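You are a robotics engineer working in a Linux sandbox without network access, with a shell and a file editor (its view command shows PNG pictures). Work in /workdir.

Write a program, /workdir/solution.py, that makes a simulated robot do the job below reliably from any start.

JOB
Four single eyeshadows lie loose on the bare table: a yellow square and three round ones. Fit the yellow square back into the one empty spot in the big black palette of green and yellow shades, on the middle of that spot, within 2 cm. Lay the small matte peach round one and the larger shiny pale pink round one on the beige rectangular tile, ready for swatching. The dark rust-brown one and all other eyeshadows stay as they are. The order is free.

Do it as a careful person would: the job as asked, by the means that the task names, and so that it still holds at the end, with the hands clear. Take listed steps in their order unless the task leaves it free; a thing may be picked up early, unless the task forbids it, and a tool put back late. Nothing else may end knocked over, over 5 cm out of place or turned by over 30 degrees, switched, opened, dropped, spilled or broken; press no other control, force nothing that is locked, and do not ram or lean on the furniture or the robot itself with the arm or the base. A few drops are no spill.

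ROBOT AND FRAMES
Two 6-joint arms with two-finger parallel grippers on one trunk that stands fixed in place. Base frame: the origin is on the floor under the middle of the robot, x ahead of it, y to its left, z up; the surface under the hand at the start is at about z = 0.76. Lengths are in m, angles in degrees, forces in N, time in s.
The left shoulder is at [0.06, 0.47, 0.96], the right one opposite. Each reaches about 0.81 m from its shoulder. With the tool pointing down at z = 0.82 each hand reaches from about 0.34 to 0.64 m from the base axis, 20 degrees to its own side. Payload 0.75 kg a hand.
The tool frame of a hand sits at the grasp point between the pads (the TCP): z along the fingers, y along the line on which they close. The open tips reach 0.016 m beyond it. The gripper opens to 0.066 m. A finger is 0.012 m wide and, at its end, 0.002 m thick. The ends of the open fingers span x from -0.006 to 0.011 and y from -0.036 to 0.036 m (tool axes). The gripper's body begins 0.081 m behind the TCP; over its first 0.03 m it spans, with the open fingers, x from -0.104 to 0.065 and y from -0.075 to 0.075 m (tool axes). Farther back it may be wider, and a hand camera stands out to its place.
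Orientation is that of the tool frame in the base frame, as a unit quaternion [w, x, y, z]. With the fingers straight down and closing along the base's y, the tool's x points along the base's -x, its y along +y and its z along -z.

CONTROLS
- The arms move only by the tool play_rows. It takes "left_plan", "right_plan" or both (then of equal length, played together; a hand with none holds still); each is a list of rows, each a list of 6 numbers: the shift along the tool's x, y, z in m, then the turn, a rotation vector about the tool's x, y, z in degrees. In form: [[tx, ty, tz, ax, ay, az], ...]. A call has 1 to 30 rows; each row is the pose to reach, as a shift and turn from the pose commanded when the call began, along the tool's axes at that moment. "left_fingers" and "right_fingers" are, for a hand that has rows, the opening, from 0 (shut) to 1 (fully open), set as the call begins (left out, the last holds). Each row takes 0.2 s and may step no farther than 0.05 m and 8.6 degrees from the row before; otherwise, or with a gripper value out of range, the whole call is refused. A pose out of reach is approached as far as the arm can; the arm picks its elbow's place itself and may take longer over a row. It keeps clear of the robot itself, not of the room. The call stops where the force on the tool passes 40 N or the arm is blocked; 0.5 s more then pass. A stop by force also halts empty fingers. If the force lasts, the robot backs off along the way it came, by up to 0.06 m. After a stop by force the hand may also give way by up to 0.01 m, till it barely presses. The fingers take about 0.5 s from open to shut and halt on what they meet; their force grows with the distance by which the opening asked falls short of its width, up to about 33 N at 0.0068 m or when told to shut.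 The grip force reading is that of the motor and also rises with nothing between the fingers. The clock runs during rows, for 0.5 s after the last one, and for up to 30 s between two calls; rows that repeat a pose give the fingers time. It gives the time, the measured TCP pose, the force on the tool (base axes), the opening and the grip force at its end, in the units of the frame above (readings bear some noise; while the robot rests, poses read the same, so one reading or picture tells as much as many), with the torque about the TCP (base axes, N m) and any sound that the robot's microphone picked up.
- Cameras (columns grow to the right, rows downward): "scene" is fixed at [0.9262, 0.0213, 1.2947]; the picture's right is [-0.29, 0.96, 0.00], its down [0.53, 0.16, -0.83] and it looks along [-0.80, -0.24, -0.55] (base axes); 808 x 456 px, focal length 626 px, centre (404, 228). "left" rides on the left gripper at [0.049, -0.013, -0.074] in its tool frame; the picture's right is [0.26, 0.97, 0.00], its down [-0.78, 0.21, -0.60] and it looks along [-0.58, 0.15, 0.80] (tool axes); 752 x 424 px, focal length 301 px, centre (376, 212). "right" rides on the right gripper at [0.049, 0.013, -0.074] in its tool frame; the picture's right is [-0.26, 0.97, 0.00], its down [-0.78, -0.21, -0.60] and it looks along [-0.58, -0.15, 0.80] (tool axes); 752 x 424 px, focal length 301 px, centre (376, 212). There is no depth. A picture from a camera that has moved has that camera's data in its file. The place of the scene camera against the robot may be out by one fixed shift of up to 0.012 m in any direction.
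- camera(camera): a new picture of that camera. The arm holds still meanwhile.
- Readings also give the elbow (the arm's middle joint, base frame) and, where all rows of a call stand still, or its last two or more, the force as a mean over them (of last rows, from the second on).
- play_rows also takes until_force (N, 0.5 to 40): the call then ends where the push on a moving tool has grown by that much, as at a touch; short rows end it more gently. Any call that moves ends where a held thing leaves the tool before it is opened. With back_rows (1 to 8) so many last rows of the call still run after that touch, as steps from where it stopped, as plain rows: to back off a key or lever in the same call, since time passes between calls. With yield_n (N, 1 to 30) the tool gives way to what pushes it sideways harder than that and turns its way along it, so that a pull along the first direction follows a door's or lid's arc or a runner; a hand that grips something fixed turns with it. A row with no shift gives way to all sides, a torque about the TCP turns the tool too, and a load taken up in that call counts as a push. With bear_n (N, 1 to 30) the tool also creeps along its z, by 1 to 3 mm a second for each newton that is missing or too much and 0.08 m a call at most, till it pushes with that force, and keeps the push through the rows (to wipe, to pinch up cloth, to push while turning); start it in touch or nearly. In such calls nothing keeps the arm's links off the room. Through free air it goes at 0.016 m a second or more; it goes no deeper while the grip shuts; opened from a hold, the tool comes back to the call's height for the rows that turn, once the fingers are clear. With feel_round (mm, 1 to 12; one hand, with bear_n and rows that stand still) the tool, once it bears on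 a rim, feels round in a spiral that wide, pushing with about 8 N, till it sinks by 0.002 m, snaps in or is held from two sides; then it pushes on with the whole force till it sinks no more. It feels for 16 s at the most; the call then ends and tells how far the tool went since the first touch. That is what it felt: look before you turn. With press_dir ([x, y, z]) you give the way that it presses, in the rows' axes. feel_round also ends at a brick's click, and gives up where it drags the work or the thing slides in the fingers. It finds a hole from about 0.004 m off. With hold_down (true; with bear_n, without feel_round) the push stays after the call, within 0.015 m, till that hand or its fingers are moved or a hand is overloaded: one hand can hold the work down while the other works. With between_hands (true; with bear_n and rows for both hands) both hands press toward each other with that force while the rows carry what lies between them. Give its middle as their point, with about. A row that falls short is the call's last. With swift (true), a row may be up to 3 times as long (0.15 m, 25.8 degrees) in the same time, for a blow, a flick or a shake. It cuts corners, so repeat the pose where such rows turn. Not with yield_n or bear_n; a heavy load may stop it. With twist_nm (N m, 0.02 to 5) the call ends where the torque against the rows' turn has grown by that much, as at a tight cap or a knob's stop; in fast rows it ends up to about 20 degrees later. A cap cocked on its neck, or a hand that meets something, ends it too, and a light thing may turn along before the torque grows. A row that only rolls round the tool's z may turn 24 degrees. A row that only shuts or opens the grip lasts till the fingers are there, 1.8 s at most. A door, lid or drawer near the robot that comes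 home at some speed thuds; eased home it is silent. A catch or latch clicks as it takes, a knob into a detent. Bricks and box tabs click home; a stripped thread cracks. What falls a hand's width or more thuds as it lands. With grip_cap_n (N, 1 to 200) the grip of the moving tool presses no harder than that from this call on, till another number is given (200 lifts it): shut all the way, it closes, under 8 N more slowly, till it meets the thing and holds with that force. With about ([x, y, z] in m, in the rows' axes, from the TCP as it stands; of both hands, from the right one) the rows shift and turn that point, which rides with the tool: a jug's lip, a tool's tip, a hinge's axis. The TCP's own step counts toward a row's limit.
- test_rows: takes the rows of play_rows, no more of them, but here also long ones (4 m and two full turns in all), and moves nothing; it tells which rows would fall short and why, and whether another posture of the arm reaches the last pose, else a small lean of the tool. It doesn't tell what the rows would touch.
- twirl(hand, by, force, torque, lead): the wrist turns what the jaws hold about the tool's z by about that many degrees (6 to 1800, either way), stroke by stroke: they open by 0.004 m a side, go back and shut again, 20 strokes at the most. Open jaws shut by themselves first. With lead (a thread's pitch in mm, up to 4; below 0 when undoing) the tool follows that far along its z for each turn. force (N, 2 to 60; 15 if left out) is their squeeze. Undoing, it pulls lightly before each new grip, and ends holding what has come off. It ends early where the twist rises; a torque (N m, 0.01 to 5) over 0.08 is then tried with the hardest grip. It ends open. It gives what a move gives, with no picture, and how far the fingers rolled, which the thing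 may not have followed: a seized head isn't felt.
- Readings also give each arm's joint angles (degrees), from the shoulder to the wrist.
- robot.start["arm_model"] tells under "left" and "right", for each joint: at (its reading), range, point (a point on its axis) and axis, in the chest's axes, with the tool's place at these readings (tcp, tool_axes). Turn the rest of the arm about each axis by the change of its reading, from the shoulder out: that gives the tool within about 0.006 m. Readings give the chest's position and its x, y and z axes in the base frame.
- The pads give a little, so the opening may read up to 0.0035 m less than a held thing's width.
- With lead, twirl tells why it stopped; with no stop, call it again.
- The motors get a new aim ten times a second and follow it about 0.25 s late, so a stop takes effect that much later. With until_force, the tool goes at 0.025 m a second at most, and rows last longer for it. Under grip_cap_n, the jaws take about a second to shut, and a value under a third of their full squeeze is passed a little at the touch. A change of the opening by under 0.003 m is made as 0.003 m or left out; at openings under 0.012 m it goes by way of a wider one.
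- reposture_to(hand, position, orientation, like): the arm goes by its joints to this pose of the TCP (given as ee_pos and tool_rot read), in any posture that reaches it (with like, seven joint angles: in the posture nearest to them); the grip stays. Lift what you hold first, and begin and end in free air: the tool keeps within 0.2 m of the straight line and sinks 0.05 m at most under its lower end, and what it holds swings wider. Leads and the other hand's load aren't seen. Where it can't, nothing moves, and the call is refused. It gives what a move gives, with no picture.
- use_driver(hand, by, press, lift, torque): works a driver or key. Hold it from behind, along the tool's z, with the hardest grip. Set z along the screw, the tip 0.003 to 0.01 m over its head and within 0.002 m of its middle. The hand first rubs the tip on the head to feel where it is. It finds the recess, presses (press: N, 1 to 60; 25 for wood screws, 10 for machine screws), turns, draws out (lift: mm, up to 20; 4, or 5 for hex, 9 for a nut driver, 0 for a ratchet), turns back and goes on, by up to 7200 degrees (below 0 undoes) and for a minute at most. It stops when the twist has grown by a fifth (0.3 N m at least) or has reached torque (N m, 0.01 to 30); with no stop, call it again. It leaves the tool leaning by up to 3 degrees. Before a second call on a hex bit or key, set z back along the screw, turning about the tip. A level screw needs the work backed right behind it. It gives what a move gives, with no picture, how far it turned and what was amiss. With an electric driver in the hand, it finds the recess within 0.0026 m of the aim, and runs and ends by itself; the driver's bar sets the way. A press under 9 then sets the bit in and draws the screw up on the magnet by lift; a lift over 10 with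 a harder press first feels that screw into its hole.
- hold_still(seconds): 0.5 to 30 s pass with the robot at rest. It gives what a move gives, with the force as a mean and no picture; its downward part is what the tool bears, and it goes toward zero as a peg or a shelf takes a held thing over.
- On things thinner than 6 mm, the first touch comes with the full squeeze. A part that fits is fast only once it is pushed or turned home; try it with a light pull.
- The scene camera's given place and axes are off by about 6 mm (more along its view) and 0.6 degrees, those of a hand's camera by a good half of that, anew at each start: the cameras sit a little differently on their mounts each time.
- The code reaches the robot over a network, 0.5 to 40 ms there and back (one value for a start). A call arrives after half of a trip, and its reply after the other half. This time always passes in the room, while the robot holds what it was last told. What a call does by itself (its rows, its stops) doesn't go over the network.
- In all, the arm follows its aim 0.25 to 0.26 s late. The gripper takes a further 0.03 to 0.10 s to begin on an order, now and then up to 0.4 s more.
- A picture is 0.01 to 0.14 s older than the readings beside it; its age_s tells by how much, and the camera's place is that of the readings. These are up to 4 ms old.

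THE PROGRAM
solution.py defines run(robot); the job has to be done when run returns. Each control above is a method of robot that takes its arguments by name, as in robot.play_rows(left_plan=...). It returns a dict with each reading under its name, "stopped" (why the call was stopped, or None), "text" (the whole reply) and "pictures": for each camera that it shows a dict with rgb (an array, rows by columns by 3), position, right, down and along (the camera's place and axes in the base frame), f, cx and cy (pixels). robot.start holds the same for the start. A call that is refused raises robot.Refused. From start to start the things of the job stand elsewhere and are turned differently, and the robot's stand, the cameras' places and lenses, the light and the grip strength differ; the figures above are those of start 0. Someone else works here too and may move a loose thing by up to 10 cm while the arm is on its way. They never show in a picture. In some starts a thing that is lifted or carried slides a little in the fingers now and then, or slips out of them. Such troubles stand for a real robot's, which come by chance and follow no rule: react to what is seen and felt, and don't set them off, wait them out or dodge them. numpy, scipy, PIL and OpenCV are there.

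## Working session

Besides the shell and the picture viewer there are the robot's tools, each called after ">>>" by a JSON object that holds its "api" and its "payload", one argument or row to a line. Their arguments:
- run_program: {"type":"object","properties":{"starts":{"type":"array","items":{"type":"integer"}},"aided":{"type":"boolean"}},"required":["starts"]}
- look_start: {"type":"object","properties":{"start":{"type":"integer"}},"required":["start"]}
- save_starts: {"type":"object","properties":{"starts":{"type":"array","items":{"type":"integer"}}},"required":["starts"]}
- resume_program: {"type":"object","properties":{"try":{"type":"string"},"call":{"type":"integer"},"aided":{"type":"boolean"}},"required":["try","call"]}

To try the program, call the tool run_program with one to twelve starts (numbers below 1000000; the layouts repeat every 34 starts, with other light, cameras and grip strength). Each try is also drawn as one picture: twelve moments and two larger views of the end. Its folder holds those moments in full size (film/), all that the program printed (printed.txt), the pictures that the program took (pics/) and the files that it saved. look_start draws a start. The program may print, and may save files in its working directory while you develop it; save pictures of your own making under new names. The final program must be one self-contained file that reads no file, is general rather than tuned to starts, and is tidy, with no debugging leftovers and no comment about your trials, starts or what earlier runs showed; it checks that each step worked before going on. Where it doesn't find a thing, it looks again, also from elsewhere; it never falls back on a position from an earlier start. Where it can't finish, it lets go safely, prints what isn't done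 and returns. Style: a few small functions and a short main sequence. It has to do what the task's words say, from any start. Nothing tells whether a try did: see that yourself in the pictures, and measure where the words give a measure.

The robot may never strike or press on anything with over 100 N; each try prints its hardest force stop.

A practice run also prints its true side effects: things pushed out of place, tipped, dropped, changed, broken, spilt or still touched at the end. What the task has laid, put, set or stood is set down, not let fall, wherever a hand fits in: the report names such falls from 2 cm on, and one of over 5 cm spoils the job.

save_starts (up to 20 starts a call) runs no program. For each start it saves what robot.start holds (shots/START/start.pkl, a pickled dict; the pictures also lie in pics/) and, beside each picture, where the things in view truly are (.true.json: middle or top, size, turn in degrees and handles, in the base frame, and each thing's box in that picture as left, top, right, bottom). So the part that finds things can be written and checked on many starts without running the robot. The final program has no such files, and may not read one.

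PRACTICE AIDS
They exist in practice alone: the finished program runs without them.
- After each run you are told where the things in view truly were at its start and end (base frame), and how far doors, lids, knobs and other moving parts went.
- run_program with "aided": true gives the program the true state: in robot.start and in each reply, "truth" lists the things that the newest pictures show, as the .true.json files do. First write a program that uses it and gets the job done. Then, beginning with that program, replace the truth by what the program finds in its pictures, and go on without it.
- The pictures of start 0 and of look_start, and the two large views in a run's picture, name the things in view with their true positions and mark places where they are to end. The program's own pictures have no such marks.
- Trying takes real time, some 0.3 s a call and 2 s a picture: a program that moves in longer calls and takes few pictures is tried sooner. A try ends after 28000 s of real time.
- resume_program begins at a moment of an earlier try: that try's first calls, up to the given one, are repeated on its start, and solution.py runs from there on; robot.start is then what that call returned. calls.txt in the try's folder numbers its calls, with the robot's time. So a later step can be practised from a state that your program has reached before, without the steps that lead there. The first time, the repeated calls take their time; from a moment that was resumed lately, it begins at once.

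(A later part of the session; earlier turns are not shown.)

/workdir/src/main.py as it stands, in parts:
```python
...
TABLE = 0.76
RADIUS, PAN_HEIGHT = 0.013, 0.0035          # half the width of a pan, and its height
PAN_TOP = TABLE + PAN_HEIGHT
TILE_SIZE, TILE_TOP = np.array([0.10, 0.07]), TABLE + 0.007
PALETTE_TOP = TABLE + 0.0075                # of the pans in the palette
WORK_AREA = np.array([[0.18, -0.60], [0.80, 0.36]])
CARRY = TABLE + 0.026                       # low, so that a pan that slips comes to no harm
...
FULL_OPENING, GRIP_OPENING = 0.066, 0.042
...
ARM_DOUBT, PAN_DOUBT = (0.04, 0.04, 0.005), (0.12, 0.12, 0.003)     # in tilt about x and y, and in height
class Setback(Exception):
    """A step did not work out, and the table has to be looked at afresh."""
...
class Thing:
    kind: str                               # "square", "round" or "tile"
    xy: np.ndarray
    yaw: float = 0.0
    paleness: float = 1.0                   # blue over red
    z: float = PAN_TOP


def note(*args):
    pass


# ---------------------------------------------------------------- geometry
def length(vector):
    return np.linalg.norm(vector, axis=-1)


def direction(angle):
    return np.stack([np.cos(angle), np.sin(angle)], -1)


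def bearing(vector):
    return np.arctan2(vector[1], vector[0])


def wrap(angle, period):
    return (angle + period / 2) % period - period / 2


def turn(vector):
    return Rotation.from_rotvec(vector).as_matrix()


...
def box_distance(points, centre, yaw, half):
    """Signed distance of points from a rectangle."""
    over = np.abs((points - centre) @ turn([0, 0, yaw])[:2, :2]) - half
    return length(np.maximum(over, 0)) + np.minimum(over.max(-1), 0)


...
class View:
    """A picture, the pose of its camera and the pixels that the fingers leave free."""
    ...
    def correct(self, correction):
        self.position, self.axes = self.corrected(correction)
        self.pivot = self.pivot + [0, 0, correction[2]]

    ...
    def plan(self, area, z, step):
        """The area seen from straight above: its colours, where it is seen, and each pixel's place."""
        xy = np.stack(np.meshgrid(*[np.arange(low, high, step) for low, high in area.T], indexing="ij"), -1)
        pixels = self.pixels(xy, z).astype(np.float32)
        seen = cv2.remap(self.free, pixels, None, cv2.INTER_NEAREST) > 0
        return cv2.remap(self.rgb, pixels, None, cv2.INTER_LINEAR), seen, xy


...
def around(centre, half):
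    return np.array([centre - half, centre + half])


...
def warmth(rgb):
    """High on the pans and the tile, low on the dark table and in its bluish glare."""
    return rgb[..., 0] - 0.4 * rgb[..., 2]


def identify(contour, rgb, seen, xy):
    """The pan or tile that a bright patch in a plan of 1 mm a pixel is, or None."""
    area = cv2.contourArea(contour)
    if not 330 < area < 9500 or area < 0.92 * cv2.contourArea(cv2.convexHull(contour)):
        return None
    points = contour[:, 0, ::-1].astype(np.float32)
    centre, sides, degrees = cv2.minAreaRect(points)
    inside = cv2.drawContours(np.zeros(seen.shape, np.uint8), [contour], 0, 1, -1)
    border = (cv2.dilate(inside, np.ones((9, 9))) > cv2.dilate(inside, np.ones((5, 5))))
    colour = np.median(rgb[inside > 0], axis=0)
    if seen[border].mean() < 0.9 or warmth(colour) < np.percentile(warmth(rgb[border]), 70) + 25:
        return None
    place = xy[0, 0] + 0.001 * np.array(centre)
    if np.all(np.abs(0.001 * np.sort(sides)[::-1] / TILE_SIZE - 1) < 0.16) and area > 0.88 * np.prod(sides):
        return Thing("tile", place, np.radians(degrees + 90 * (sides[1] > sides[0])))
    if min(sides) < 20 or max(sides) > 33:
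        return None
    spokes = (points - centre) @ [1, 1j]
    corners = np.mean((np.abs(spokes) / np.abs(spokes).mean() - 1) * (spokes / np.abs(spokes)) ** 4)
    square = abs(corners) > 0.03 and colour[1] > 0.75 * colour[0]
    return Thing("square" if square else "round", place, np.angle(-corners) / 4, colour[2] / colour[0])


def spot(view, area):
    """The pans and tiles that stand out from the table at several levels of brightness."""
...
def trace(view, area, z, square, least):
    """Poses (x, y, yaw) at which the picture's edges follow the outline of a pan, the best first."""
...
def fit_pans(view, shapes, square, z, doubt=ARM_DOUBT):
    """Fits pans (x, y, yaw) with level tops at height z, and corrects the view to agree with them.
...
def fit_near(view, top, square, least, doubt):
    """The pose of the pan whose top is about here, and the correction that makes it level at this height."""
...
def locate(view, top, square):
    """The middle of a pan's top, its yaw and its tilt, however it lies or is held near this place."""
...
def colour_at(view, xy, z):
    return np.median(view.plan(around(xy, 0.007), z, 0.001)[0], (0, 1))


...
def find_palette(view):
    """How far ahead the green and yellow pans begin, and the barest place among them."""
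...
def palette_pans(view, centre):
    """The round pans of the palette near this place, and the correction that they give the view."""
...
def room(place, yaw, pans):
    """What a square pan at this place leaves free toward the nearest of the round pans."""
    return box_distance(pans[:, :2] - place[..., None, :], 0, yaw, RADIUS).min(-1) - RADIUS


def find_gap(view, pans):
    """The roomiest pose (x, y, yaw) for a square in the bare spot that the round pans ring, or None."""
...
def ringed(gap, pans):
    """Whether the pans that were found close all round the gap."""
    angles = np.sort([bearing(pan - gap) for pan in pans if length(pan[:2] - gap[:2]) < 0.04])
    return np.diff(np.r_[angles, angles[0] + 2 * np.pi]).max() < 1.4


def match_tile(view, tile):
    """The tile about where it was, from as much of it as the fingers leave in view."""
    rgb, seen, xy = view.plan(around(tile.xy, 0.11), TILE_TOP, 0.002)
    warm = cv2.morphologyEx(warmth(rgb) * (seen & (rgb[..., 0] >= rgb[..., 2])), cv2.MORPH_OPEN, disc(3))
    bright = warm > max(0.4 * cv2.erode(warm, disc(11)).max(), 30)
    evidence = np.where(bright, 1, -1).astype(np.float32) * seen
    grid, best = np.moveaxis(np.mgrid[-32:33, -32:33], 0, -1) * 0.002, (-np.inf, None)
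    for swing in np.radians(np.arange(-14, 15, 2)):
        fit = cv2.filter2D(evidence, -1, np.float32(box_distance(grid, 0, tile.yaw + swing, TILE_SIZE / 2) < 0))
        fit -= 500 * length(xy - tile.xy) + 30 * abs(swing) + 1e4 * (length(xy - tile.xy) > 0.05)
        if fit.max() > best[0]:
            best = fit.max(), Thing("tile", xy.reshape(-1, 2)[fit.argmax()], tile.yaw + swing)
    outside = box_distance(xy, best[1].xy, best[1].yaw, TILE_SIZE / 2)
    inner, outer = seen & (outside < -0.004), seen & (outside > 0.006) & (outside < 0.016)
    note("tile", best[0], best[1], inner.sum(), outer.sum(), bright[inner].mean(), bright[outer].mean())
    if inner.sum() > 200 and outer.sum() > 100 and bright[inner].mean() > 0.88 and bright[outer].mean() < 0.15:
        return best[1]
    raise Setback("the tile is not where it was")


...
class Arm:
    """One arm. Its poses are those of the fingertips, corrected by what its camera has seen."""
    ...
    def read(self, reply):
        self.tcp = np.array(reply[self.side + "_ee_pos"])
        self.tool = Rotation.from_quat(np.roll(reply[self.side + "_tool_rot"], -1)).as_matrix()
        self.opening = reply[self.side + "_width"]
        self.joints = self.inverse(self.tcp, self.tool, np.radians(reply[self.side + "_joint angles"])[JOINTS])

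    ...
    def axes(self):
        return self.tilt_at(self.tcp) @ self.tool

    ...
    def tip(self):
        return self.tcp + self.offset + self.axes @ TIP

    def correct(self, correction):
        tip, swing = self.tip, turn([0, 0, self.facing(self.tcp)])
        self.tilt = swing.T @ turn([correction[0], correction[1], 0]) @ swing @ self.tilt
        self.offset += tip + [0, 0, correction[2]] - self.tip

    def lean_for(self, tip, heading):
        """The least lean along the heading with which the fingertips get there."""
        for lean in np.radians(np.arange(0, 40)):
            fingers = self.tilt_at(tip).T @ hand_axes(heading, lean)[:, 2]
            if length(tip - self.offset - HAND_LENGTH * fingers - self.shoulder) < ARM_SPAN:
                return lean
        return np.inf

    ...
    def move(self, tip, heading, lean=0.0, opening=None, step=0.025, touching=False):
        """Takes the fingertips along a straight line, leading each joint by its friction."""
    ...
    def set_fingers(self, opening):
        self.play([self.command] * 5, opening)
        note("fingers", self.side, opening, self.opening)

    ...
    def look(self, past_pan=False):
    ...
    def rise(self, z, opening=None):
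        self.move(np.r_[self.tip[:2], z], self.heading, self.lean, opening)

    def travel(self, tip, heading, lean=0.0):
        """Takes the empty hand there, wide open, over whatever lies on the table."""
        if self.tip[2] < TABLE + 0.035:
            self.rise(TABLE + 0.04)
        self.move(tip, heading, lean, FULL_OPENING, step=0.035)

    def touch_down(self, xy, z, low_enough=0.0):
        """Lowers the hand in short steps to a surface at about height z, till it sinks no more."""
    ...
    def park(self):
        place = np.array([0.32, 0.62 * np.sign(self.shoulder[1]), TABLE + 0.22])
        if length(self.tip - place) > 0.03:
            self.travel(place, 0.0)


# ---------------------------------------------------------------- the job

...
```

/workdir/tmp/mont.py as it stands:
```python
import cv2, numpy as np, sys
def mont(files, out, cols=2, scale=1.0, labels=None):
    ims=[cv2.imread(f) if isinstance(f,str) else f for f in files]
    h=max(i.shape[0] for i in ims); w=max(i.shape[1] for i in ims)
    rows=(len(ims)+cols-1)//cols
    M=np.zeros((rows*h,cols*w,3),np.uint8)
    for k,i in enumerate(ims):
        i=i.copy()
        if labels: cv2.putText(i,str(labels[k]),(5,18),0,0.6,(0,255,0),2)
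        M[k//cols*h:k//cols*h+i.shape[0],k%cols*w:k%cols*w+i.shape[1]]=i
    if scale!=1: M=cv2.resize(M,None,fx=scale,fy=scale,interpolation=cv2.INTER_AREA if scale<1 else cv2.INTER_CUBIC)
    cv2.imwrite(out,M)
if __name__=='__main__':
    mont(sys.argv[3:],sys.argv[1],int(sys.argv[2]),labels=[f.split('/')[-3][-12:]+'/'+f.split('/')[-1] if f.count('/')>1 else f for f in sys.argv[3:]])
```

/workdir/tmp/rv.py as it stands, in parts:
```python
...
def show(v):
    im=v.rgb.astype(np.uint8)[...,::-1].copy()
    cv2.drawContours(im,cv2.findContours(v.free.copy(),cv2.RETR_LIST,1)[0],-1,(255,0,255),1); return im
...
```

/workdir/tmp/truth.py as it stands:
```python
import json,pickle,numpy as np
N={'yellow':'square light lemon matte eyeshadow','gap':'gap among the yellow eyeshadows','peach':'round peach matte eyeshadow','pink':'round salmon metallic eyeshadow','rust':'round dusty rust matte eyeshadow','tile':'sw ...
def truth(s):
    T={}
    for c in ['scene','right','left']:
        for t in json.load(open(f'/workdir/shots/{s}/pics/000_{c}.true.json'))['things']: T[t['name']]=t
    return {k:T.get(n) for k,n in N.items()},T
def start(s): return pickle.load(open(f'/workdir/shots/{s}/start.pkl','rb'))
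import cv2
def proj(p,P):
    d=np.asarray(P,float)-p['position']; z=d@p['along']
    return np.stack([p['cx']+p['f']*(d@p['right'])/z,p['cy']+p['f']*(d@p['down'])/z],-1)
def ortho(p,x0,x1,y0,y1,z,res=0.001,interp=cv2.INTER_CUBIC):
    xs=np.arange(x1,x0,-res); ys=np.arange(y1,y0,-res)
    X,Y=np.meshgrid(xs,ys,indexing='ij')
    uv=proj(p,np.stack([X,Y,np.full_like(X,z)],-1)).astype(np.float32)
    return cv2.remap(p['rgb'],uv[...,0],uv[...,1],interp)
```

```bash
cd /workdir && python - <<'E'
s=open('src/main.py').read()
i=s.index('# ---------------------------------------------------------------- the job')
s=s[:i]+'''# ---------------------------------------------------------------- the table

class Table:
    """The arms, and what lies loose in front of the palettes, as last seen."""

    PLACES = np.mgrid[0.24:0.47:0.01, -0.46:0.22:0.01].reshape(2, -1).T

    def __init__(self, robot):
        self.robot = robot
        self.arms = [Arm(robot, side) for side in ("right", "left")]
        self.things, self.front, self.hollow, self.gap, self.rust_limit = [], None, None, None, None
        self.scene_error = np.zeros(2)

    def take(self, arm):
        """Gives this arm the table to itself."""
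        for other in self.arms:
            if other is not arm:
                other.park()
        return arm

    def nearest(self, place):
        return self.take(min(self.arms, key=lambda arm: arm.distance(place)))

    def enter(self, view):
        """Adds what this picture shows, but for round pans that lie on the tile."""
        if self.front is None:
            self.front, self.hollow = find_palette(view) or (None, None)
        self.things += [thing for thing in spot(view, WORK_AREA) if all(
            thing.kind != known.kind or length(thing.xy - known.xy) > 0.025 for known in self.things)]
        tiles = self.of_kind("tile")
        self.things = [thing for thing in self.things if thing.xy[0] < (self.front or np.inf)
                       and not any(thing.kind == "round" and tile.distance(thing.xy) < 0 for tile in tiles)]
        shades = sorted(pan.paleness for pan in self.of_kind("round"))
        if self.rust_limit is None and len(shades) == 3:
            self.rust_limit = (shades[0] + shades[1]) / 2
        note("survey", view, self.front, self.hollow, self.things)

    def survey(self):
        self.take(None)
        view = View(self.robot.camera(camera="scene")["pictures"]["scene"])
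        view.position[:2] -= self.scene_error
        self.things = []
        self.enter(view)

    def align(self, gap):
        """Takes the scene camera's error from where a hand has found the gap."""
        self.gap, error = gap, self.hollow - gap.pose[:2]
        if length(error) < 0.035:
            self.scene_error, self.front = error, self.front - error[0]
            for thing in self.things:
                thing.xy = thing.xy - error

    def search(self, finder, name):
        """What the finder makes of the things seen, with looks by the hands' cameras till that is something."""
        for place in np.array([[0.40, -0.36], [0.28, -0.36], [0.28, -0.12], [0.40, -0.12], [0.40, 0.12], [0.28, 0.12]]):
            if self.front and finder():
                break
            arm = self.nearest(place)
            arm.travel(np.r_[place, TABLE + 0.16], 0.0)
            self.enter(arm.look())
        if not (self.front and finder()):
            raise Setback(name + " was not found")
        return finder()[0]

    def of_kind(self, kind):
        return [thing for thing in self.things if thing.kind == kind]

    def pale_rounds(self):
        pale = [pan for pan in self.of_kind("round") if pan.paleness > (self.rust_limit or np.inf)]
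        return sorted(pale, key=lambda pan: pan.paleness)

    def clearances(self, places, pan=None):
        """How far these places are from the palettes and from each loose thing but this pan."""
        return np.array([thing.distance(places) for thing in self.things if thing is not pan]
                        + [self.front - 0.012 - places[..., 0]])


# ---------------------------------------------------------------- handling a pan

def recognise(view, table, pan):
    """This pan in a hand's picture, told by its shape, its colour and how its neighbours lie."""
    seen = spot(view, around(pan.xy, 0.15))
    others = [thing for thing in table.things if thing is not pan]

    def support(candidate):
        shift = candidate.xy - pan.xy
        return sum(a.kind == b.kind and length(a.xy - b.xy - shift) < 0.012 for a in seen for b in others) - length(shift)

    found = max((thing for thing in seen if thing.kind == pan.kind and length(thing.xy - pan.xy) < 0.05),
                key=support, default=None)
    note("recognise", pan, seen)
    if found is None:
        raise Setback("the pan is not where it was")
    rust_near = any(thing.kind == "round" and length(thing.xy - pan.xy) < 0.08 for thing in others)
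    if pan.kind == "round" and found.paleness < (0.5 if rust_near and support(found) < 0 else 0.38):
        raise Setback("that may be the rust pan")
    return found


def choose_heading(arm, table, pan):
    """The heading at which the fingers have room beside the pan and the arm needs little lean."""
    facing = arm.facing(pan.xy)
    turns = np.arange(-6, 7) * np.pi / 12
    if pan.kind == "square":
        turns = wrap(pan.yaw - facing + np.array([0, np.pi / 2]), np.pi)

    def cost(heading):
        corners = np.array([[x, y * (GRIP_OPENING / 2 + 0.003)] for x in (-0.006, 0.006) for y in (-1, 1)])
        free = table.clearances(pan.xy + corners @ turn([0, 0, -heading])[:2, :2], pan).min()
        return abs(heading - facing) + 6 * arm.lean_for(np.r_[pan.xy, TABLE - 0.01], heading) - 300 * min(free, 0.006)

    return min(facing + turns, key=cost)


def sight(arm, pan, level):
    """Brings the pan's pose up to date; one that is known to lie level corrects the arm as well."""
    top, square = np.r_[pan.xy, pan.z], pan.kind == "square"
    if level:
        pose, correction = fit_near(arm.look(), top, square, 0.6, ARM_DOUBT)
        arm.correct(correction)
        pan.xy, pan.yaw = pose[:2], pose[2]
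    else:
        top, pan.yaw, _ = locate(arm.look(), top, square)
        pan.xy, pan.z = top[:2], top[2]


def grip(arm, pan, heading, lean=0.0, level=False):
    """Closes in on the pan picture by picture, grips it by its sides and lifts it."""
    lead = np.zeros(2)
    for height in (0.027, 0.009, 0.009, 0.009):
        heading += wrap(pan.yaw - heading, np.pi / 2) * (pan.kind == "square")
        arm.move(np.r_[pan.xy + lead, pan.z + height], heading, lean, GRIP_OPENING)
        sight(arm, pan, level)
        if height < 0.02:
            ahead, floor = 0.008 * np.sin(arm.lean) * direction(heading), pan.z - PAN_HEIGHT + 0.005 * np.sin(arm.lean)
            arm.touch_down(pan.xy + ahead + lead, floor, floor + 0.001)
            sight(arm, pan, level)
            miss = pan.xy + ahead - arm.tip[:2]
            note("under", 1e3 * miss @ direction(heading), 1e3 * miss @ direction(heading + np.pi / 2), arm.tip[2], floor)
            if abs(miss @ direction(heading)) < 0.0025 and length(miss) < 0.006 and not (level and arm.tip[2] > floor + 0.002):
                break
            lead += 0.7 * miss.clip(-0.004, 0.004)
    else:
        raise Setback("the fingers did not come down beside the pan")
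    arm.set_fingers(0)
    arm.rise(CARRY)
    if not arm.holding:
        raise Setback("the pan was not gripped")


def pick_up(arm, table, pan, lean=0.0):
    """Takes a pan that lies flat on the bare table."""
    arm.travel(np.r_[pan.xy, TABLE + 0.07], choose_heading(arm, table, pan), lean)
    view = arm.look()
    found = recognise(view, table, pan)
    fitted, correction = fit_pans(view, [*found.xy, found.yaw], pan.kind == "square", PAN_TOP)
    arm.correct(correction)
    if len(fitted):
        found.xy, found.yaw = fitted[0, :2], fitted[0, 2]
    table.things.remove(pan)
    grip(arm, found, arm.heading, lean, level=True)


def pick_up_stray(arm, table, pan):
    """Takes a pan that has come to lie on or against the edge of something."""
    table.things = [thing for thing in table.things if thing.kind == "tile" or length(thing.xy - pan.xy) > 0.015]
    arm.travel(np.r_[pan.xy, pan.z + 0.04], choose_heading(arm, table, pan))
    grip(arm, pan, arm.heading)


def carry(arm, table, goal, heading):
    """Carries the pan low, by the way that leads over the least of the other things."""
    start, parts = arm.tip[:2], np.linspace(0, 1, 25)[:, None, None]
    corners = np.r_[[(start + goal) / 2], table.PLACES[arm.distance(table.PLACES) < max(arm.distance(goal), 0.55)]]

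    def leg_cost(end):
        nearness = np.clip(1.5 - table.clearances(end + parts * (corners - end)) / 0.025, 0, 1)
        return length(corners - end) * (1 + 8 * nearness.sum(0).mean(0))

    cost = leg_cost(start) + leg_cost(goal)
    if cost.min() < cost[0] - 0.05:
        arm.move(np.r_[corners[cost.argmin()], CARRY], (arm.heading + heading) / 2, arm.lean)
    arm.move(np.r_[goal, CARRY], heading, arm.lean)
    if not arm.holding:
        raise Setback("the pan has slipped out")


def let_go(arm):
    arm.set_fingers(2 * RADIUS + 0.007)
    arm.rise(TABLE + 0.04)


def set_aside(arm, table, near):
    """Sets the held pan down on bare table, close to this place."""
    places = table.PLACES[(table.clearances(table.PLACES).min(0) > 0.04) & (arm.distance(table.PLACES) < 0.57)]
    arm.rise(CARRY)
    while len(places):
        place = places[length(places - near).argmin()]
        carry(arm, table, place, arm.facing(place))
        rgb, seen, _ = arm.look(past_pan=True).plan(around(place, 0.03), PAN_TOP, 0.002)
        note("aside", place, np.mean(warmth(rgb)[seen] > 70))
        if np.mean(warmth(rgb)[seen] > 70) < 0.02:
            arm.touch_down(place, TABLE)
            return let_go(arm)
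        places = places[length(places - place) > 0.06]
    raise Setback("no room to set the pan down")


# ---------------------------------------------------------------- the square

@dataclass
class Gap:
    """The empty spot and the round pans about it, in the reckoning that the arm had there."""
    pose: np.ndarray
    pans: np.ndarray
    tilt: np.ndarray
    offset: np.ndarray


def map_gap(arm, guess):
    """Looks over the palette with the empty hand till it has seen the whole rim of the gap."""
    for place in guess + np.array([[0, 0], [0, 0.04], [0, -0.04], [-0.03, 0], [0.04, 0], [0.08, 0]]):
        for height, ahead in ((0.06, -0.015), (0.035, -0.005), (0.045, 0.01)):
            arm.travel(np.r_[place + [ahead, 0], PALETTE_TOP + height], 0.0)
            view = arm.look()
            pans, correction = palette_pans(view, place)
            arm.correct(correction)
            pose = find_gap(view, pans)
            note("gap", pose, pans, correction)
            if pose is None:
                break
            if height < 0.05 and ringed(pose, pans):
                pose[2] = arm.facing(pose) + wrap(pose[2] - arm.facing(pose), np.pi / 2)
                return Gap(pose, pans, arm.tilt.copy(), arm.offset.copy())
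            place = pose[:2]
    raise Setback("no empty spot was found in the palette")


def sight_gap(arm, gap):
    """Takes a picture and lines it and the arm's reckoning up with the pans about the gap."""
    view = arm.look()
    pans, correction = palette_pans(view, gap.pose[:2])
    shifts = np.array([min(gap.pans[:, :2] - pan[:2], key=length) for pan in pans]).reshape(-1, 2)
    shifts = shifts[length(shifts) < 0.01]
    note("sight", len(pans), len(shifts), correction, np.median(shifts, 0), shifts.std(0))
    if len(shifts) < 2 or np.median(length(shifts - np.median(shifts, 0))) > 0.001:
        raise Setback("the pans about the gap are not as they were")
    arm.correct(correction)
    arm.offset[:2] += np.median(shifts, 0)
    view.position[:2] += np.median(shifts, 0)
    return view


def lower_into_gap(arm, table, gap):
    """Steers the held square till it is clear of all its neighbours and just over them, and lets go."""
    arm.tilt, arm.offset = gap.tilt.copy(), gap.offset.copy()
    carry(arm, table, gap.pose[:2], gap.pose[2])
    for step in range(10):
        top, yaw, tilt = locate(sight_gap(arm, gap), arm.tip + [0, 0, PAN_HEIGHT], True)
        if tilt > 0.2:
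            raise Setback("the square hangs askew in the fingers")
        free, height = room(top[:2], yaw, gap.pans), top[2] - PAN_HEIGHT - PALETTE_TOP
        note("held", 1e3 * (top - arm.tip), "off", 1e3 * (top[:2] - gap.pose[:2]), np.degrees(wrap(yaw - gap.pose[2], np.pi / 2)), "free", 1e3 * free, "h", 1e3 * height, tilt)
        if 0.001 - 0.0001 * step < height < 0.004 + 0.0002 * step and free > 0.0012 - 0.0001 * step:
            break
        goal = np.r_[gap.pose[:2], PALETTE_TOP + PAN_HEIGHT + (0.0028 if step else 0.007)]
        heading = bearing(-arm.axes[:, 0]) + wrap(gap.pose[2] - yaw, np.pi / 2)
        arm.move(arm.tip + goal - top, heading, arm.lean, step=0.005)
    let_go(arm)


def square_in_palette(arm, gap):
    """The square, if it lies in the palette or against it, and whether that is on the floor of the gap."""
    arm.tilt, arm.offset = gap.tilt.copy(), gap.offset.copy()
    for back in (0.01, 0.05):
        arm.travel(np.r_[gap.pose[:2] - [back, 0], PALETTE_TOP + 0.04], gap.pose[2])
        view = sight_gap(arm, gap)
        for pose in trace(view, around(gap.pose[:2] - [back, 0], 0.07), PALETTE_TOP + 0.002, True, 0.6):
            red, green, blue = colour_at(view, pose[:2], PALETTE_TOP)
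            note("candidate", pose, red, green, blue)
            if red > 0.9 * green > blue and pose[0] < gap.pose[0] + 0.03 and length(gap.pans[:, :2] - pose[:2]).min() > 0.003:
                top, yaw, tilt = locate(view, np.r_[pose[:2], PALETTE_TOP + 0.002], True)
                note("seated", 1e3 * (top[:2] - gap.pose[:2]), np.degrees(yaw - gap.pose[2]), 1e3 * (top[2] - PALETTE_TOP), tilt)
                seated = length(top[:2] - gap.pose[:2]) < 0.006 and top[2] + RADIUS * tilt < PALETTE_TOP + 0.0015
                return Thing("square", top[:2], yaw, z=top[2]), seated
    return None, False


def fit_square(table):
    """One attempt at the square; tells whether it lies in the gap."""
    arm = table.nearest(table.search(lambda: [table.hollow], "the palette"))
    if table.gap is None:
        table.align(map_gap(arm, table.hollow))
    gap = table.gap
    stray, seated = (None, False) if table.of_kind("square") else square_in_palette(arm, gap)
    if seated:
        return True
    if stray:
        pick_up_stray(arm, table, stray)
    else:
        pan = table.search(lambda: table.of_kind("square"), "the yellow square")
        pick_up(table.take(arm), table, pan, arm.lean_for(np.r_[gap.pose[:2], TABLE], gap.pose[2]))
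    lower_into_gap(arm, table, gap)
    return square_in_palette(arm, gap)[1]


# ---------------------------------------------------------------- the round ones

def view_tile(arm, tile):
    """A hand's picture that holds the whole tile, whose pose is brought up to date by it."""
    for back in (0.025, 0.04, 0.055):
        heading = arm.facing(tile.xy)
        arm.travel(np.r_[tile.xy - back * direction(heading), TABLE + 0.085], heading)
        view = arm.look()
        match_tile(view, tile)
        _, seen, xy = view.plan(around(tile.xy, 0.07), TILE_TOP, 0.002)
        note("whole", seen[tile.distance(xy) < 0].mean())
        if seen[tile.distance(xy) < 0].mean() > 0.94:
            return view
    raise Setback("the tile can't be seen whole")


def inspect_tile(arm, table, tile):
    """The pale pans that lie well on the tile, and those that lie across its edge or on each other."""
    view, laid, strays = view_tile(arm, tile), [], []
    rust = [pan for pan in table.of_kind("round") if pan not in table.pale_rounds()]
    places = trace(view, around(tile.xy, 0.10), TILE_TOP + PAN_HEIGHT, False, 0.53)[:, :2]
    for index, xy in enumerate(places):
        red, _, blue = colour_at(view, xy, TILE_TOP)
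        note("circle", xy, tile.distance(xy), red, blue / red)
        if tile.distance(xy) < 0.019 and red > blue > 0.42 * red and all(length(pan.xy - xy) > 0.015 for pan in rust):
            well = tile.distance(xy) < -0.008 and np.all(length(places[index + 1:] - xy) > 0.023)
            (laid if well else strays).append(Thing("round", xy, z=TILE_TOP + 0.002))
    return laid, strays


def lay_on_tile(arm, table, tile, laid):
    """Sets the held pan down on the tile, away from the one that may lie there."""
    places = np.array([[x, y] for x in (0.02, -0.02, 0.028, -0.028) for y in (0, 0.013, -0.013)])

    def slot(place):
        return tile.xy + turn([0, 0, tile.yaw])[:2, :2] @ place

    place = max(places, key=lambda place: min([0.038] + [length(pan.xy - slot(place)) for pan in laid]))
    table.things += laid
    carry(arm, table, slot(place), arm.facing(slot(place)))
    match_tile(arm.look(past_pan=True), tile)
    arm.move(np.r_[slot(place), TILE_TOP + 0.009], arm.heading, arm.lean)
    match_tile(arm.look(past_pan=True), tile)
    arm.touch_down(slot(place), TILE_TOP)
    match_tile(arm.look(past_pan=True), tile)
    if length(arm.tip[:2] - slot(place)) > 0.008:
        raise Setback("the pan is not over its place on the tile")
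    let_go(arm)


def lay_round(table):
    """One attempt at a round pan; tells whether both lie on the tile already."""
    tile = table.search(lambda: table.of_kind("tile"), "the tile")

    def lean(arm, *things):
        return max(arm.lean_for(np.r_[thing.xy, TABLE - 0.015], arm.facing(thing.xy)) for thing in things)

    def best(*things):
        return min(table.arms, key=lambda arm: (lean(arm, *things), arm.distance(things[0].xy)))

    arm = table.take(best(*table.pale_rounds()[:1], tile))
    laid, strays = inspect_tile(arm, table, tile)
    if len(laid) >= 2:
        return True
    if strays:
        pick_up_stray(arm, table, strays[0])
    else:
        pan = table.search(table.pale_rounds, "a pale round pan")
        if lean(arm, pan, tile) > max(np.radians(14), lean(best(pan), pan) + 0.05, lean(best(tile), tile) + 0.05):
            pick_up(table.take(best(pan)), table, pan)
            set_aside(best(pan), table, np.array([0.28, 0.0]))
            return False
        pick_up(table.take(arm), table, pan, lean(arm, pan, tile))
    lay_on_tile(arm, table, tile, laid)
    return False


# ---------------------------------------------------------------- the sequence

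def recover(table):
    """After a setback: sets down what is held and gets the hands off the table."""
    for arm in table.arms:
        if arm.holding:
            with suppress(Setback):
                set_aside(arm, table, arm.tip[:2])
        if arm.tip[2] < TABLE + 0.06:
            with suppress(Setback):
                arm.rise(TABLE + 0.06, GRIP_OPENING if arm.gripping else None)


def persist(step, table, attempts):
    for _ in range(attempts):
        try:
            table.survey()
            if step(table):
                return True
        except Setback as setback:
            print("Setback:", setback)
            note("SETBACK", setback)
            recover(table)
    return False


def run(robot):
    table = Table(robot)
    square, rounds = persist(fit_square, table, 6), persist(lay_round, table, 10)
    table.take(None)
    print("Done." if square and rounds else f"Not done: {square} {rounds}")
'''
def rep(a,b,n=1):
    global s
    assert s.count(a)==n,(a,s.count(a))
    s=s.replace(a,b)
rep('''    z: float = PAN_TOP
''','''    z: float = PAN_TOP

    def distance(self, places):
        if self.kind == "tile":
            return box_distance(places, self.xy, self.yaw, TILE_SIZE / 2)
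        return length(places - self.xy) - 1.2 * RADIUS
''')
rep('''    """The tile about where it was, from as much of it as the fingers leave in view."""''','''    """Brings the tile's pose up to date, from as much of it as the fingers leave in view."""''')
rep('''    outside = box_distance(xy, best[1].xy, best[1].yaw, TILE_SIZE / 2)
''','''    outside = best[1].distance(xy)
''')
rep('''    if inner.sum() > 200 and outer.sum() > 100 and bright[inner].mean() > 0.88 and bright[outer].mean() < 0.15:
        return best[1]
    raise Setback("the tile is not where it was")
''','''    if inner.sum() < 200 or outer.sum() < 100 or bright[inner].mean() < 0.88 or bright[outer].mean() > 0.25:
        raise Setback("the tile is not where it was")
    tile.xy, tile.yaw = best[1].xy, best[1].yaw
''')
open('src/main.py','w').write(s)
E
cat >> src/debug.py <<'E'
E
cat > src/inject.py <<'E'

# ======== test harness: lets go of the pan at an awkward place, to exercise the re-grip
_rng = np.random.default_rng()
_left = {"square": 2, "round": 3}
_lower, _lay = lower_into_gap, lay_on_tile
def lower_into_gap(arm, table, gap):
    if _left["square"]:
        _left["square"] -= 1
        arm.tilt, arm.offset = gap.tilt.copy(), gap.offset.copy()
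        back = _rng.uniform(0.003, 0.072)
        carry(arm, table, gap.pose[:2] + [-back, _rng.uniform(-0.012, 0.012)], gap.pose[2] + _rng.uniform(-0.3, 0.3))
        arm.set_fingers(0.04); note("INJECT square", back)
        raise Setback("injected")
    _lower(arm, table, gap)
def lay_on_tile(arm, table, tile, laid):
    if _left["round"] and (len(laid) or _left["round"] > 1):
        _left["round"] -= 1
        want = _rng.uniform(-0.006, 0.015)
        pts = tile.xy + np.outer(np.linspace(0, 0.09, 91), direction(_rng.uniform(0, 6.28)))
        place = pts[np.abs(tile.distance(pts) - want).argmin()]
        carry(arm, table, place, arm.facing(place))
        arm.set_fingers(0.04); note("INJECT round", want)
        raise Setback("injected")
    _lay(arm, table, tile, laid)
_persist = persist
def persist(step, table, attempts): return _persist(step, table, attempts + 2)
E
cat src/main.py src/debug.py src/inject.py > solution.py; python -c "import solution"; python - <<'E'
import sys,time; sys.path[:0]=['/workdir/tmp','/workdir/src']
from rv import *
from truth import *
bad=0
for s in range(40):
    st=start(s); T,_=truth(s); v=View(st['pictures']['scene']); t=time.time()
    f=find_palette(v); th=[x for x in spot(v,WORK_AREA) if x.xy[0]<f[0]]
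    k=sorted(x.kind for x in th); n=sum(T[q] is not None for q in ('yellow','peach','pink','rust','tile'))
    if len(k)!=5: print(s,k,n)
print(time.time()-t)
E
```

```text
7 ['round', 'round', 'square'] 4
23 ['round', 'round', 'round', 'round', 'square', 'tile'] 5
28 ['round', 'round', 'square', 'tile'] 5
1.1266281604766846
```

```bash
cd /workdir && python - <<'E'
import sys,time; sys.path[:0]=['/workdir/tmp','/workdir/src']
from rv import *
from truth import *
import main_v1
ims=[]
for s in (23,28):
    st=start(s); T,_=truth(s); v=View(st['pictures']['scene'])
    f=find_palette(v); print(f); print([(x.kind,x.xy,round(x.paleness,2)) for x in spot(v,WORK_AREA) if x.xy[0]<f[0]+0.03]); print(len([x for x in main_v1.spot(v,WORK_AREA) if x.xy[0]<f[0]])); print({k:t and t.get('centre') for k,t in T.items()})
    ims.append(show(v))
mont(ims,'tmp/a.png',2)
E
```

```text
(np.float64(0.49200000000000027), array([ 0.532, -0.312]))
[('round', array([ 0.19 , -0.584]), np.float32(0.48)), ('round', array([0.4555, 0.0395]), np.float32(0.74)), ('square', array([ 0.437, -0.255]), np.float32(0.6)), ('round', array([ 0.311, -0.222]), np.float32(0.36)), ('tile', array([ 0.3278, -0.0736]), 1.0), ('round', array([0.521 , 0.0175]), np.float32(0.52)), ('round', array([ 0.3387, -0.3377]), np.float32(0.55)), ('round', array([ 0.5203, -0.0402]), np.float32(0.25)), ('round', array([ 0.505, -0.287]), np.float32(0.15)), ('round', array([ 0.505 , -0.3135]), np.float32(0.37))]
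5
{'yellow': [0.435, -0.243, 0.762], 'gap': None, 'peach': [0.453, 0.049, 0.762], 'pink': [0.338, -0.325, 0.762], 'rust': [0.31, -0.21, 0.762], 'tile': [0.327, -0.062, 0.763]}
(np.float64(0.48200000000000026), array([ 0.522, -0.304]))
[('round', array([ 0.44 , -0.252]), np.float32(0.55)), ('round', array([ 0.3944, -0.0702]), np.float32(0.73)), ('tile', array([ 0.3251, -0.0208]), 1.0), ('square', array([ 0.3641, -0.3773]), np.float32(0.57)), ('round', array([ 0.496 , -0.2785]), np.float32(0.15)), ('round', array([ 0.495 , -0.3065]), np.float32(0.36))]
4
{'yellow': [0.375, -0.37, 0.762], 'gap': None, 'peach': [0.403, -0.07, 0.762], 'pink': [0.449, -0.248, 0.762], 'rust': [0.31, -0.21, 0.762], 'tile': [0.335, -0.021, 0.763]}
```

View /workdir/tmp/a.png

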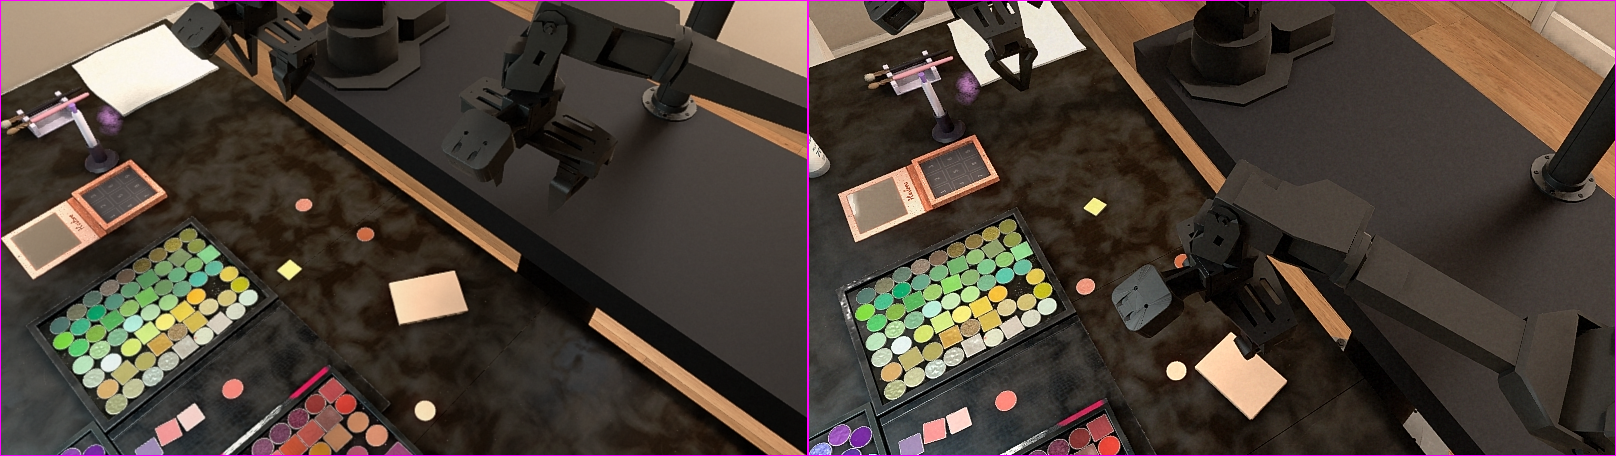

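```bash
cd /workdir && python - <<'E'
s=open('src/main.py').read()
def rep(a,b,n=1):
    global s
    assert s.count(a)==n,(a,s.count(a))
    s=s.replace(a,b)
rep('''    if seen[border].mean() < 0.9 or warmth(colour) < np.percentile(warmth(rgb[border]), 70) + 25:
''','''    whole = seen[border].mean() > 0.9 and inside.sum() == inside[1:-1, 1:-1].sum()
    if not whole or warmth(colour) < np.percentile(warmth(rgb[border]), 70) + 25:
''')
open('src/main.py','w').write(s)
E
cat src/main.py src/debug.py src/inject.py > solution.py; python -c "import solution"
cat > tmp/sum.py <<'E'
import sys,glob,re
keys=sys.argv[2].split(',') if len(sys.argv)>2 else ['SETBACK','INJECT','seated','under']
for d in sorted(glob.glob(f'/workdir/runs/{sys.argv[1]}_start*'),key=lambda d:int(d.split('start')[-1])):
    L=open(d+'/log.txt').read().splitlines(); print('==',d.split('/')[-1])
    for i,l in enumerate(L):
        if any(' '+k in l for k in keys) and 'injected' not in l: print(l[:120])
E
```

```text
(no output)
```

>>> {"api": "run_program", "payload": {
  "starts": [5,16,29],
  "aided": true
}}

```text
start 5: the program ran to its end; ended at 448 s after 257 calls; force stops 0; side effects: pan green was pushed out of place; picture: runs/009_start5/film.png
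truly, at the start (base frame, m): square light lemon matte eyeshadow middle [0.311, -0.178, 0.762], turned 51.0 degrees; gap among the yellow eyeshadows top [0.531, -0.2, 0.764], turned -90.0 degrees; round peach matte eyeshadow middle [0.404, 0.188, 0.762], turned -57.0 degrees; swatch tile middle [0.379, 0.063, 0.763], turned 16.0 degrees; round salmon metallic eyeshadow middle [0.44, -0.169, 0.762], turned 48.0 degrees; round scarlet matte eyeshadow middle [0.521, 0.076, 0.779], turned -90.0 degrees; round apricot matte eyeshadow middle [0.527, 0.105, 0.782], turned -90.0 degrees; square brick satin eyeshadow middle [0.521, 0.05, 0.776], turned -91.0 degrees; round apricot satin eyeshadow middle [0.523, 0.134, 0.785], turned -90.0 degrees; square dusty raspberry satin eyeshadow middle [0.524, 0.17, 0.788], turned -90.0 degrees; square rosewood shimmer eyeshadow middle [0.549, 0.075, 0.779], turned -91.0 degrees; round brick satin eyeshadow middle [0.547, 0.048, 0.776], turned -90.0 degrees; square apricot matte eyeshadow middle [0.557, 0.101, 0.782], turned -91.0 degrees; round deep watermelon pink matte eyeshadow middle [0.557, 0.135, 0.785], turned -90.0 degrees; round burgundy metallic eyeshadow middle [0.551, 0.17, 0.788], turned -90.0 degrees; square deep coral satin eyeshadow middle [0.576, 0.073, 0.779], turned -91.0 degrees
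truly, at the end (base frame, m): square light lemon matte eyeshadow middle [0.511, -0.196, 0.769], turned 11.0 degrees; gap among the yellow eyeshadows top [0.535, -0.204, 0.764], turned -87.0 degrees; round peach matte eyeshadow middle [0.404, 0.188, 0.762], turned -57.0 degrees; swatch tile middle [0.379, 0.063, 0.763], turned 16.0 degrees; round salmon metallic eyeshadow middle [0.351, 0.052, 0.769], turned 69.0 degrees; recipe board middle [0.32, 0.63, 0.761], turned -90.0 degrees; release button of the pan lifter middle [0.515, -0.55, 0.88], slid to -0.0 (shut 0.0, open 0.01); face cloth middle [0.327, -0.727, 0.763], its own corners [[0.224, -0.62, 0.763], [0.219, -0.824, 0.763], [0.424, -0.83, 0.763], [0.429, -0.627, 0.764]], 100% lying open; magnetic pan lifter middle [0.515, -0.55, 0.822], turned -90.0 degrees; kitchen scale tare button middle [0.504, 0.58, 0.779], slid to -0.0 (shut 0.0, open 0.002); lifter stand middle [0.515, -0.55, 0.782], turned -90.0 degrees; shader brush middle [0.525, -0.702, 0.784], turned 0.0 degrees; brush rest middle [0.525, -0.715, 0.773], turned -90.0 degrees; blending brush middle [0.525, -0.728, 0.784], turned 0.0 degrees; mixing dish middle [0.525, 0.485, 0.775], turned -90.0 degrees; kitchen scale middle [0.59, 0.635, 0.769], turned -90.0 degrees
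truly, parts that move: release button of the pan lifter slides from 0 (shut) to 10 (open) mm: -0 at the start, -0 to -0 on the way, -0 at the end; kitchen scale tare button slides from 0 (shut) to 2 (open) mm: -0 at the start, -0 to -0 on the way, -0 at the end; nine-pan palette spine turns from 0 (shut) to 90 (open) degrees: -0 at the start, -0 to -0 on the way, -0 at the end; shuttle of the pan press slides from 0 (shut) to 60 (open) mm: 60 at the start, 60 to 60 on the way, 60 at the end
Setback: injected
Setback: injected
Setback: the pans about the gap are not as they were
Setback: the pans about the gap are not as they were
Setback: the pans about the gap are not as they were
Setback: the pans about the gap are not as they were
Setback: the pans about the gap are not as they were
Setback: the pans about the gap are not as they were
Setback: injected
Setback: the tile was not found
Setback: the tile was not found
Setback: the tile was not found
Setback: the tile was not found
Setback: the tile was not found
Setback: the tile was not found
Setback: the tile was not found
Setback: the tile was not found
Setback: the tile was not found
Setback: the tile was not found
Setback: the tile was not found
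Not done: False False

start 16: the program ran to its end; ended at 263 s after 166 calls; force stops 0; side effects: none; picture: runs/009_start16/film.png
truly, at the start (base frame, m): square light lemon matte eyeshadow middle [0.311, -0.297, 0.762], turned 148.0 degrees; gap among the yellow eyeshadows top [0.531, -0.3, 0.764], turned -90.0 degrees; round peach matte eyeshadow middle [0.331, -0.073, 0.762], turned 50.0 degrees; swatch tile middle [0.407, -0.068, 0.763], turned 165.0 degrees; round salmon metallic eyeshadow middle [0.387, -0.214, 0.762], turned 68.0 degrees; round olive shimmer eyeshadow middle [0.504, -0.403, 0.766], turned -90.0 degrees; round olive satin eyeshadow middle [0.507, -0.376, 0.766], turned -90.0 degrees; square fern green matte eyeshadow middle [0.503, -0.35, 0.766], turned -90.0 degrees; round khaki glitter eyeshadow middle [0.531, -0.404, 0.766], turned -90.0 degrees; round dusty rust matte eyeshadow middle [0.31, -0.21, 0.762], turned -90.0 degrees; square moss matte eyeshadow middle [0.537, -0.376, 0.766], turned -81.0 degrees; round leaf green satin eyeshadow middle [0.53, -0.349, 0.766], turned -90.0 degrees; round jade satin eyeshadow middle [0.513, -0.323, 0.766], turned -90.0 degrees; round olive metallic eyeshadow middle [0.557, -0.403, 0.766], turned -90.0 degrees; round mustard satin eyeshadow middle [0.503, -0.298, 0.766], turned -90.0 degrees; round jade satin eyeshadow middle [0.54, -0.323, 0.766], turned -90.0 degrees
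truly, at the end (base frame, m): square light lemon matte eyeshadow middle [0.508, -0.299, 0.769], turned 99.0 degrees; gap among the yellow eyeshadows top [0.533, -0.298, 0.764], turned -91.0 degrees; round peach matte eyeshadow middle [0.412, -0.048, 0.769], turned 174.0 degrees; swatch tile middle [0.406, -0.068, 0.763], turned 164.0 degrees; round salmon metallic eyeshadow middle [0.404, -0.086, 0.769], turned 32.0 degrees; release button of the pan lifter middle [0.515, -0.65, 0.88], slid to -0.0 (shut 0.0, open 0.01); recipe board middle [0.32, 0.53, 0.761], turned -90.0 degrees; magnetic pan lifter middle [0.515, -0.65, 0.822], turned -90.0 degrees; rubber stamp middle [0.415, 0.48, 0.799], turned -90.0 degrees; lifter stand middle [0.515, -0.65, 0.782], turned -90.0 degrees; kitchen scale tare button middle [0.504, 0.48, 0.779], slid to -0.0 (shut 0.0, open 0.002); face cloth middle [0.327, -0.827, 0.763], its own corners [[0.224, -0.72, 0.763], [0.219, -0.924, 0.763], [0.424, -0.93, 0.763], [0.43, -0.727, 0.764]], 100% lying open; nine-pan palette middle [0.535, -0.555, 0.765], turned -180.0 degrees; shader brush middle [0.525, -0.802, 0.784], turned 0.0 degrees; kitchen scale middle [0.59, 0.535, 0.769], turned -90.0 degrees; round olive shimmer eyeshadow middle [0.503, -0.401, 0.766], turned -90.0 degrees
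truly, parts that move: nine-pan palette spine turns from 0 (shut) to 90 (open) degrees: -0 at the start, -0 to -0 on the way, -0 at the end; kitchen scale tare button slides from 0 (shut) to 2 (open) mm: -0 at the start, -0 to -0 on the way, -0 at the end; release button of the pan lifter slides from 0 (shut) to 10 (open) mm: -0 at the start, -0 to -0 on the way, -0 at the end
Setback: injected
Setback: injected
Setback: the pans about the gap are not as they were
Setback: the pans about the gap are not as they were
Setback: the pans about the gap are not as they were
Setback: the pans about the gap are not as they were
Setback: the pans about the gap are not as they were
Setback: the pans about the gap are not as they were
Setback: injected
Setback: injected
Setback: injected
Not done: False True

start 29: the program ran to its end; ended at 381 s after 287 calls; force stops 0; side effects: none; picture: runs/009_start29/film.png
truly, at the start (base frame, m): square light lemon matte eyeshadow middle [0.358, -0.386, 0.762], turned -45.0 degrees; gap among the yellow eyeshadows top [0.531, -0.3, 0.764], turned -90.0 degrees; round peach matte eyeshadow middle [0.31, 0.034, 0.762], turned 115.0 degrees; swatch tile middle [0.41, -0.135, 0.763], turned -11.0 degrees; round salmon metallic eyeshadow middle [0.421, -0.285, 0.762], turned 75.0 degrees; round apricot satin eyeshadow middle [0.523, 0.034, 0.785], turned -90.0 degrees; round apricot matte eyeshadow middle [0.527, 0.005, 0.782], turned -90.0 degrees; round scarlet matte eyeshadow middle [0.521, -0.023, 0.779], turned -90.0 degrees; square dusty raspberry satin eyeshadow middle [0.524, 0.07, 0.788], turned -90.0 degrees; square brick satin eyeshadow middle [0.521, -0.05, 0.776], turned -91.0 degrees;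 round burgundy metallic eyeshadow middle [0.551, 0.07, 0.788], turned -90.0 degrees; square rosewood shimmer eyeshadow middle [0.549, -0.025, 0.779], turned -91.0 degrees; round olive shimmer eyeshadow middle [0.504, -0.403, 0.766], turned -90.0 degrees; round deep watermelon pink matte eyeshadow middle [0.557, 0.036, 0.785], turned -90.0 degrees; square apricot matte eyeshadow middle [0.557, 0.001, 0.782], turned -91.0 degrees; round brick satin eyeshadow middle [0.547, -0.052, 0.776], turned -90.0 degrees
truly, at the end (base frame, m): square light lemon matte eyeshadow middle [0.438, -0.279, 0.762], turned -64.0 degrees; gap among the yellow eyeshadows top [0.532, -0.299, 0.764], turned -90.0 degrees; round peach matte eyeshadow middle [0.401, -0.157, 0.769], turned 100.0 degrees; swatch tile middle [0.405, -0.136, 0.763], turned -11.0 degrees; round salmon metallic eyeshadow middle [0.41, -0.117, 0.769], turned 116.0 degrees; release button of the pan lifter middle [0.515, -0.65, 0.88], slid to -0.0 (shut 0.0, open 0.01); recipe board middle [0.32, 0.53, 0.761], turned -90.0 degrees; rubber stamp middle [0.415, 0.48, 0.799], turned -90.0 degrees; magnetic pan lifter middle [0.515, -0.65, 0.822], turned -90.0 degrees; lifter stand middle [0.515, -0.65, 0.782], turned -90.0 degrees; kitchen scale tare button middle [0.504, 0.48, 0.779], slid to -0.0 (shut 0.0, open 0.002); face cloth middle [0.327, -0.827, 0.763], its own corners [[0.224, -0.72, 0.763], [0.219, -0.924, 0.763], [0.424, -0.93, 0.763], [0.43, -0.727, 0.764]], 100% lying open; nine-pan palette middle [0.535, -0.555, 0.765], turned -180.0 degrees; shader brush middle [0.525, -0.802, 0.784], turned 0.0 degrees; kitchen scale middle [0.59, 0.535, 0.769], turned -90.0 degrees; brush rest middle [0.525, -0.815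, 0.773], turned -90.0 degrees
truly, parts that move: kitchen scale tare button slides from 0 (shut) to 2 (open) mm: -0 at the start, -0 to -0 on the way, -0 at the end; nine-pan palette spine turns from 0 (shut) to 90 (open) degrees: -0 at the start, -0 to -0 on the way, -0 at the end; nine-pan palette lid turns from 0 (shut) to 180 (open) degrees: 180 at the start, 180 to 180 on the way, 180 at the end; release button of the pan lifter slides from 0 (shut) to 10 (open) mm: -0 at the start, -0 to -0 on the way, -0 at the end
Setback: injected
Setback: injected
Setback: the pans about the gap are not as they were
Setback: the pans about the gap are not as they were
Setback: the pans about the gap are not as they were
Setback: the pans about the gap are not as they were
Setback: the pans about the gap are not as they were
Setback: the pans about the gap are not as they were
Setback: injected
Setback: injected
Setback: injected
Not done: False True
```

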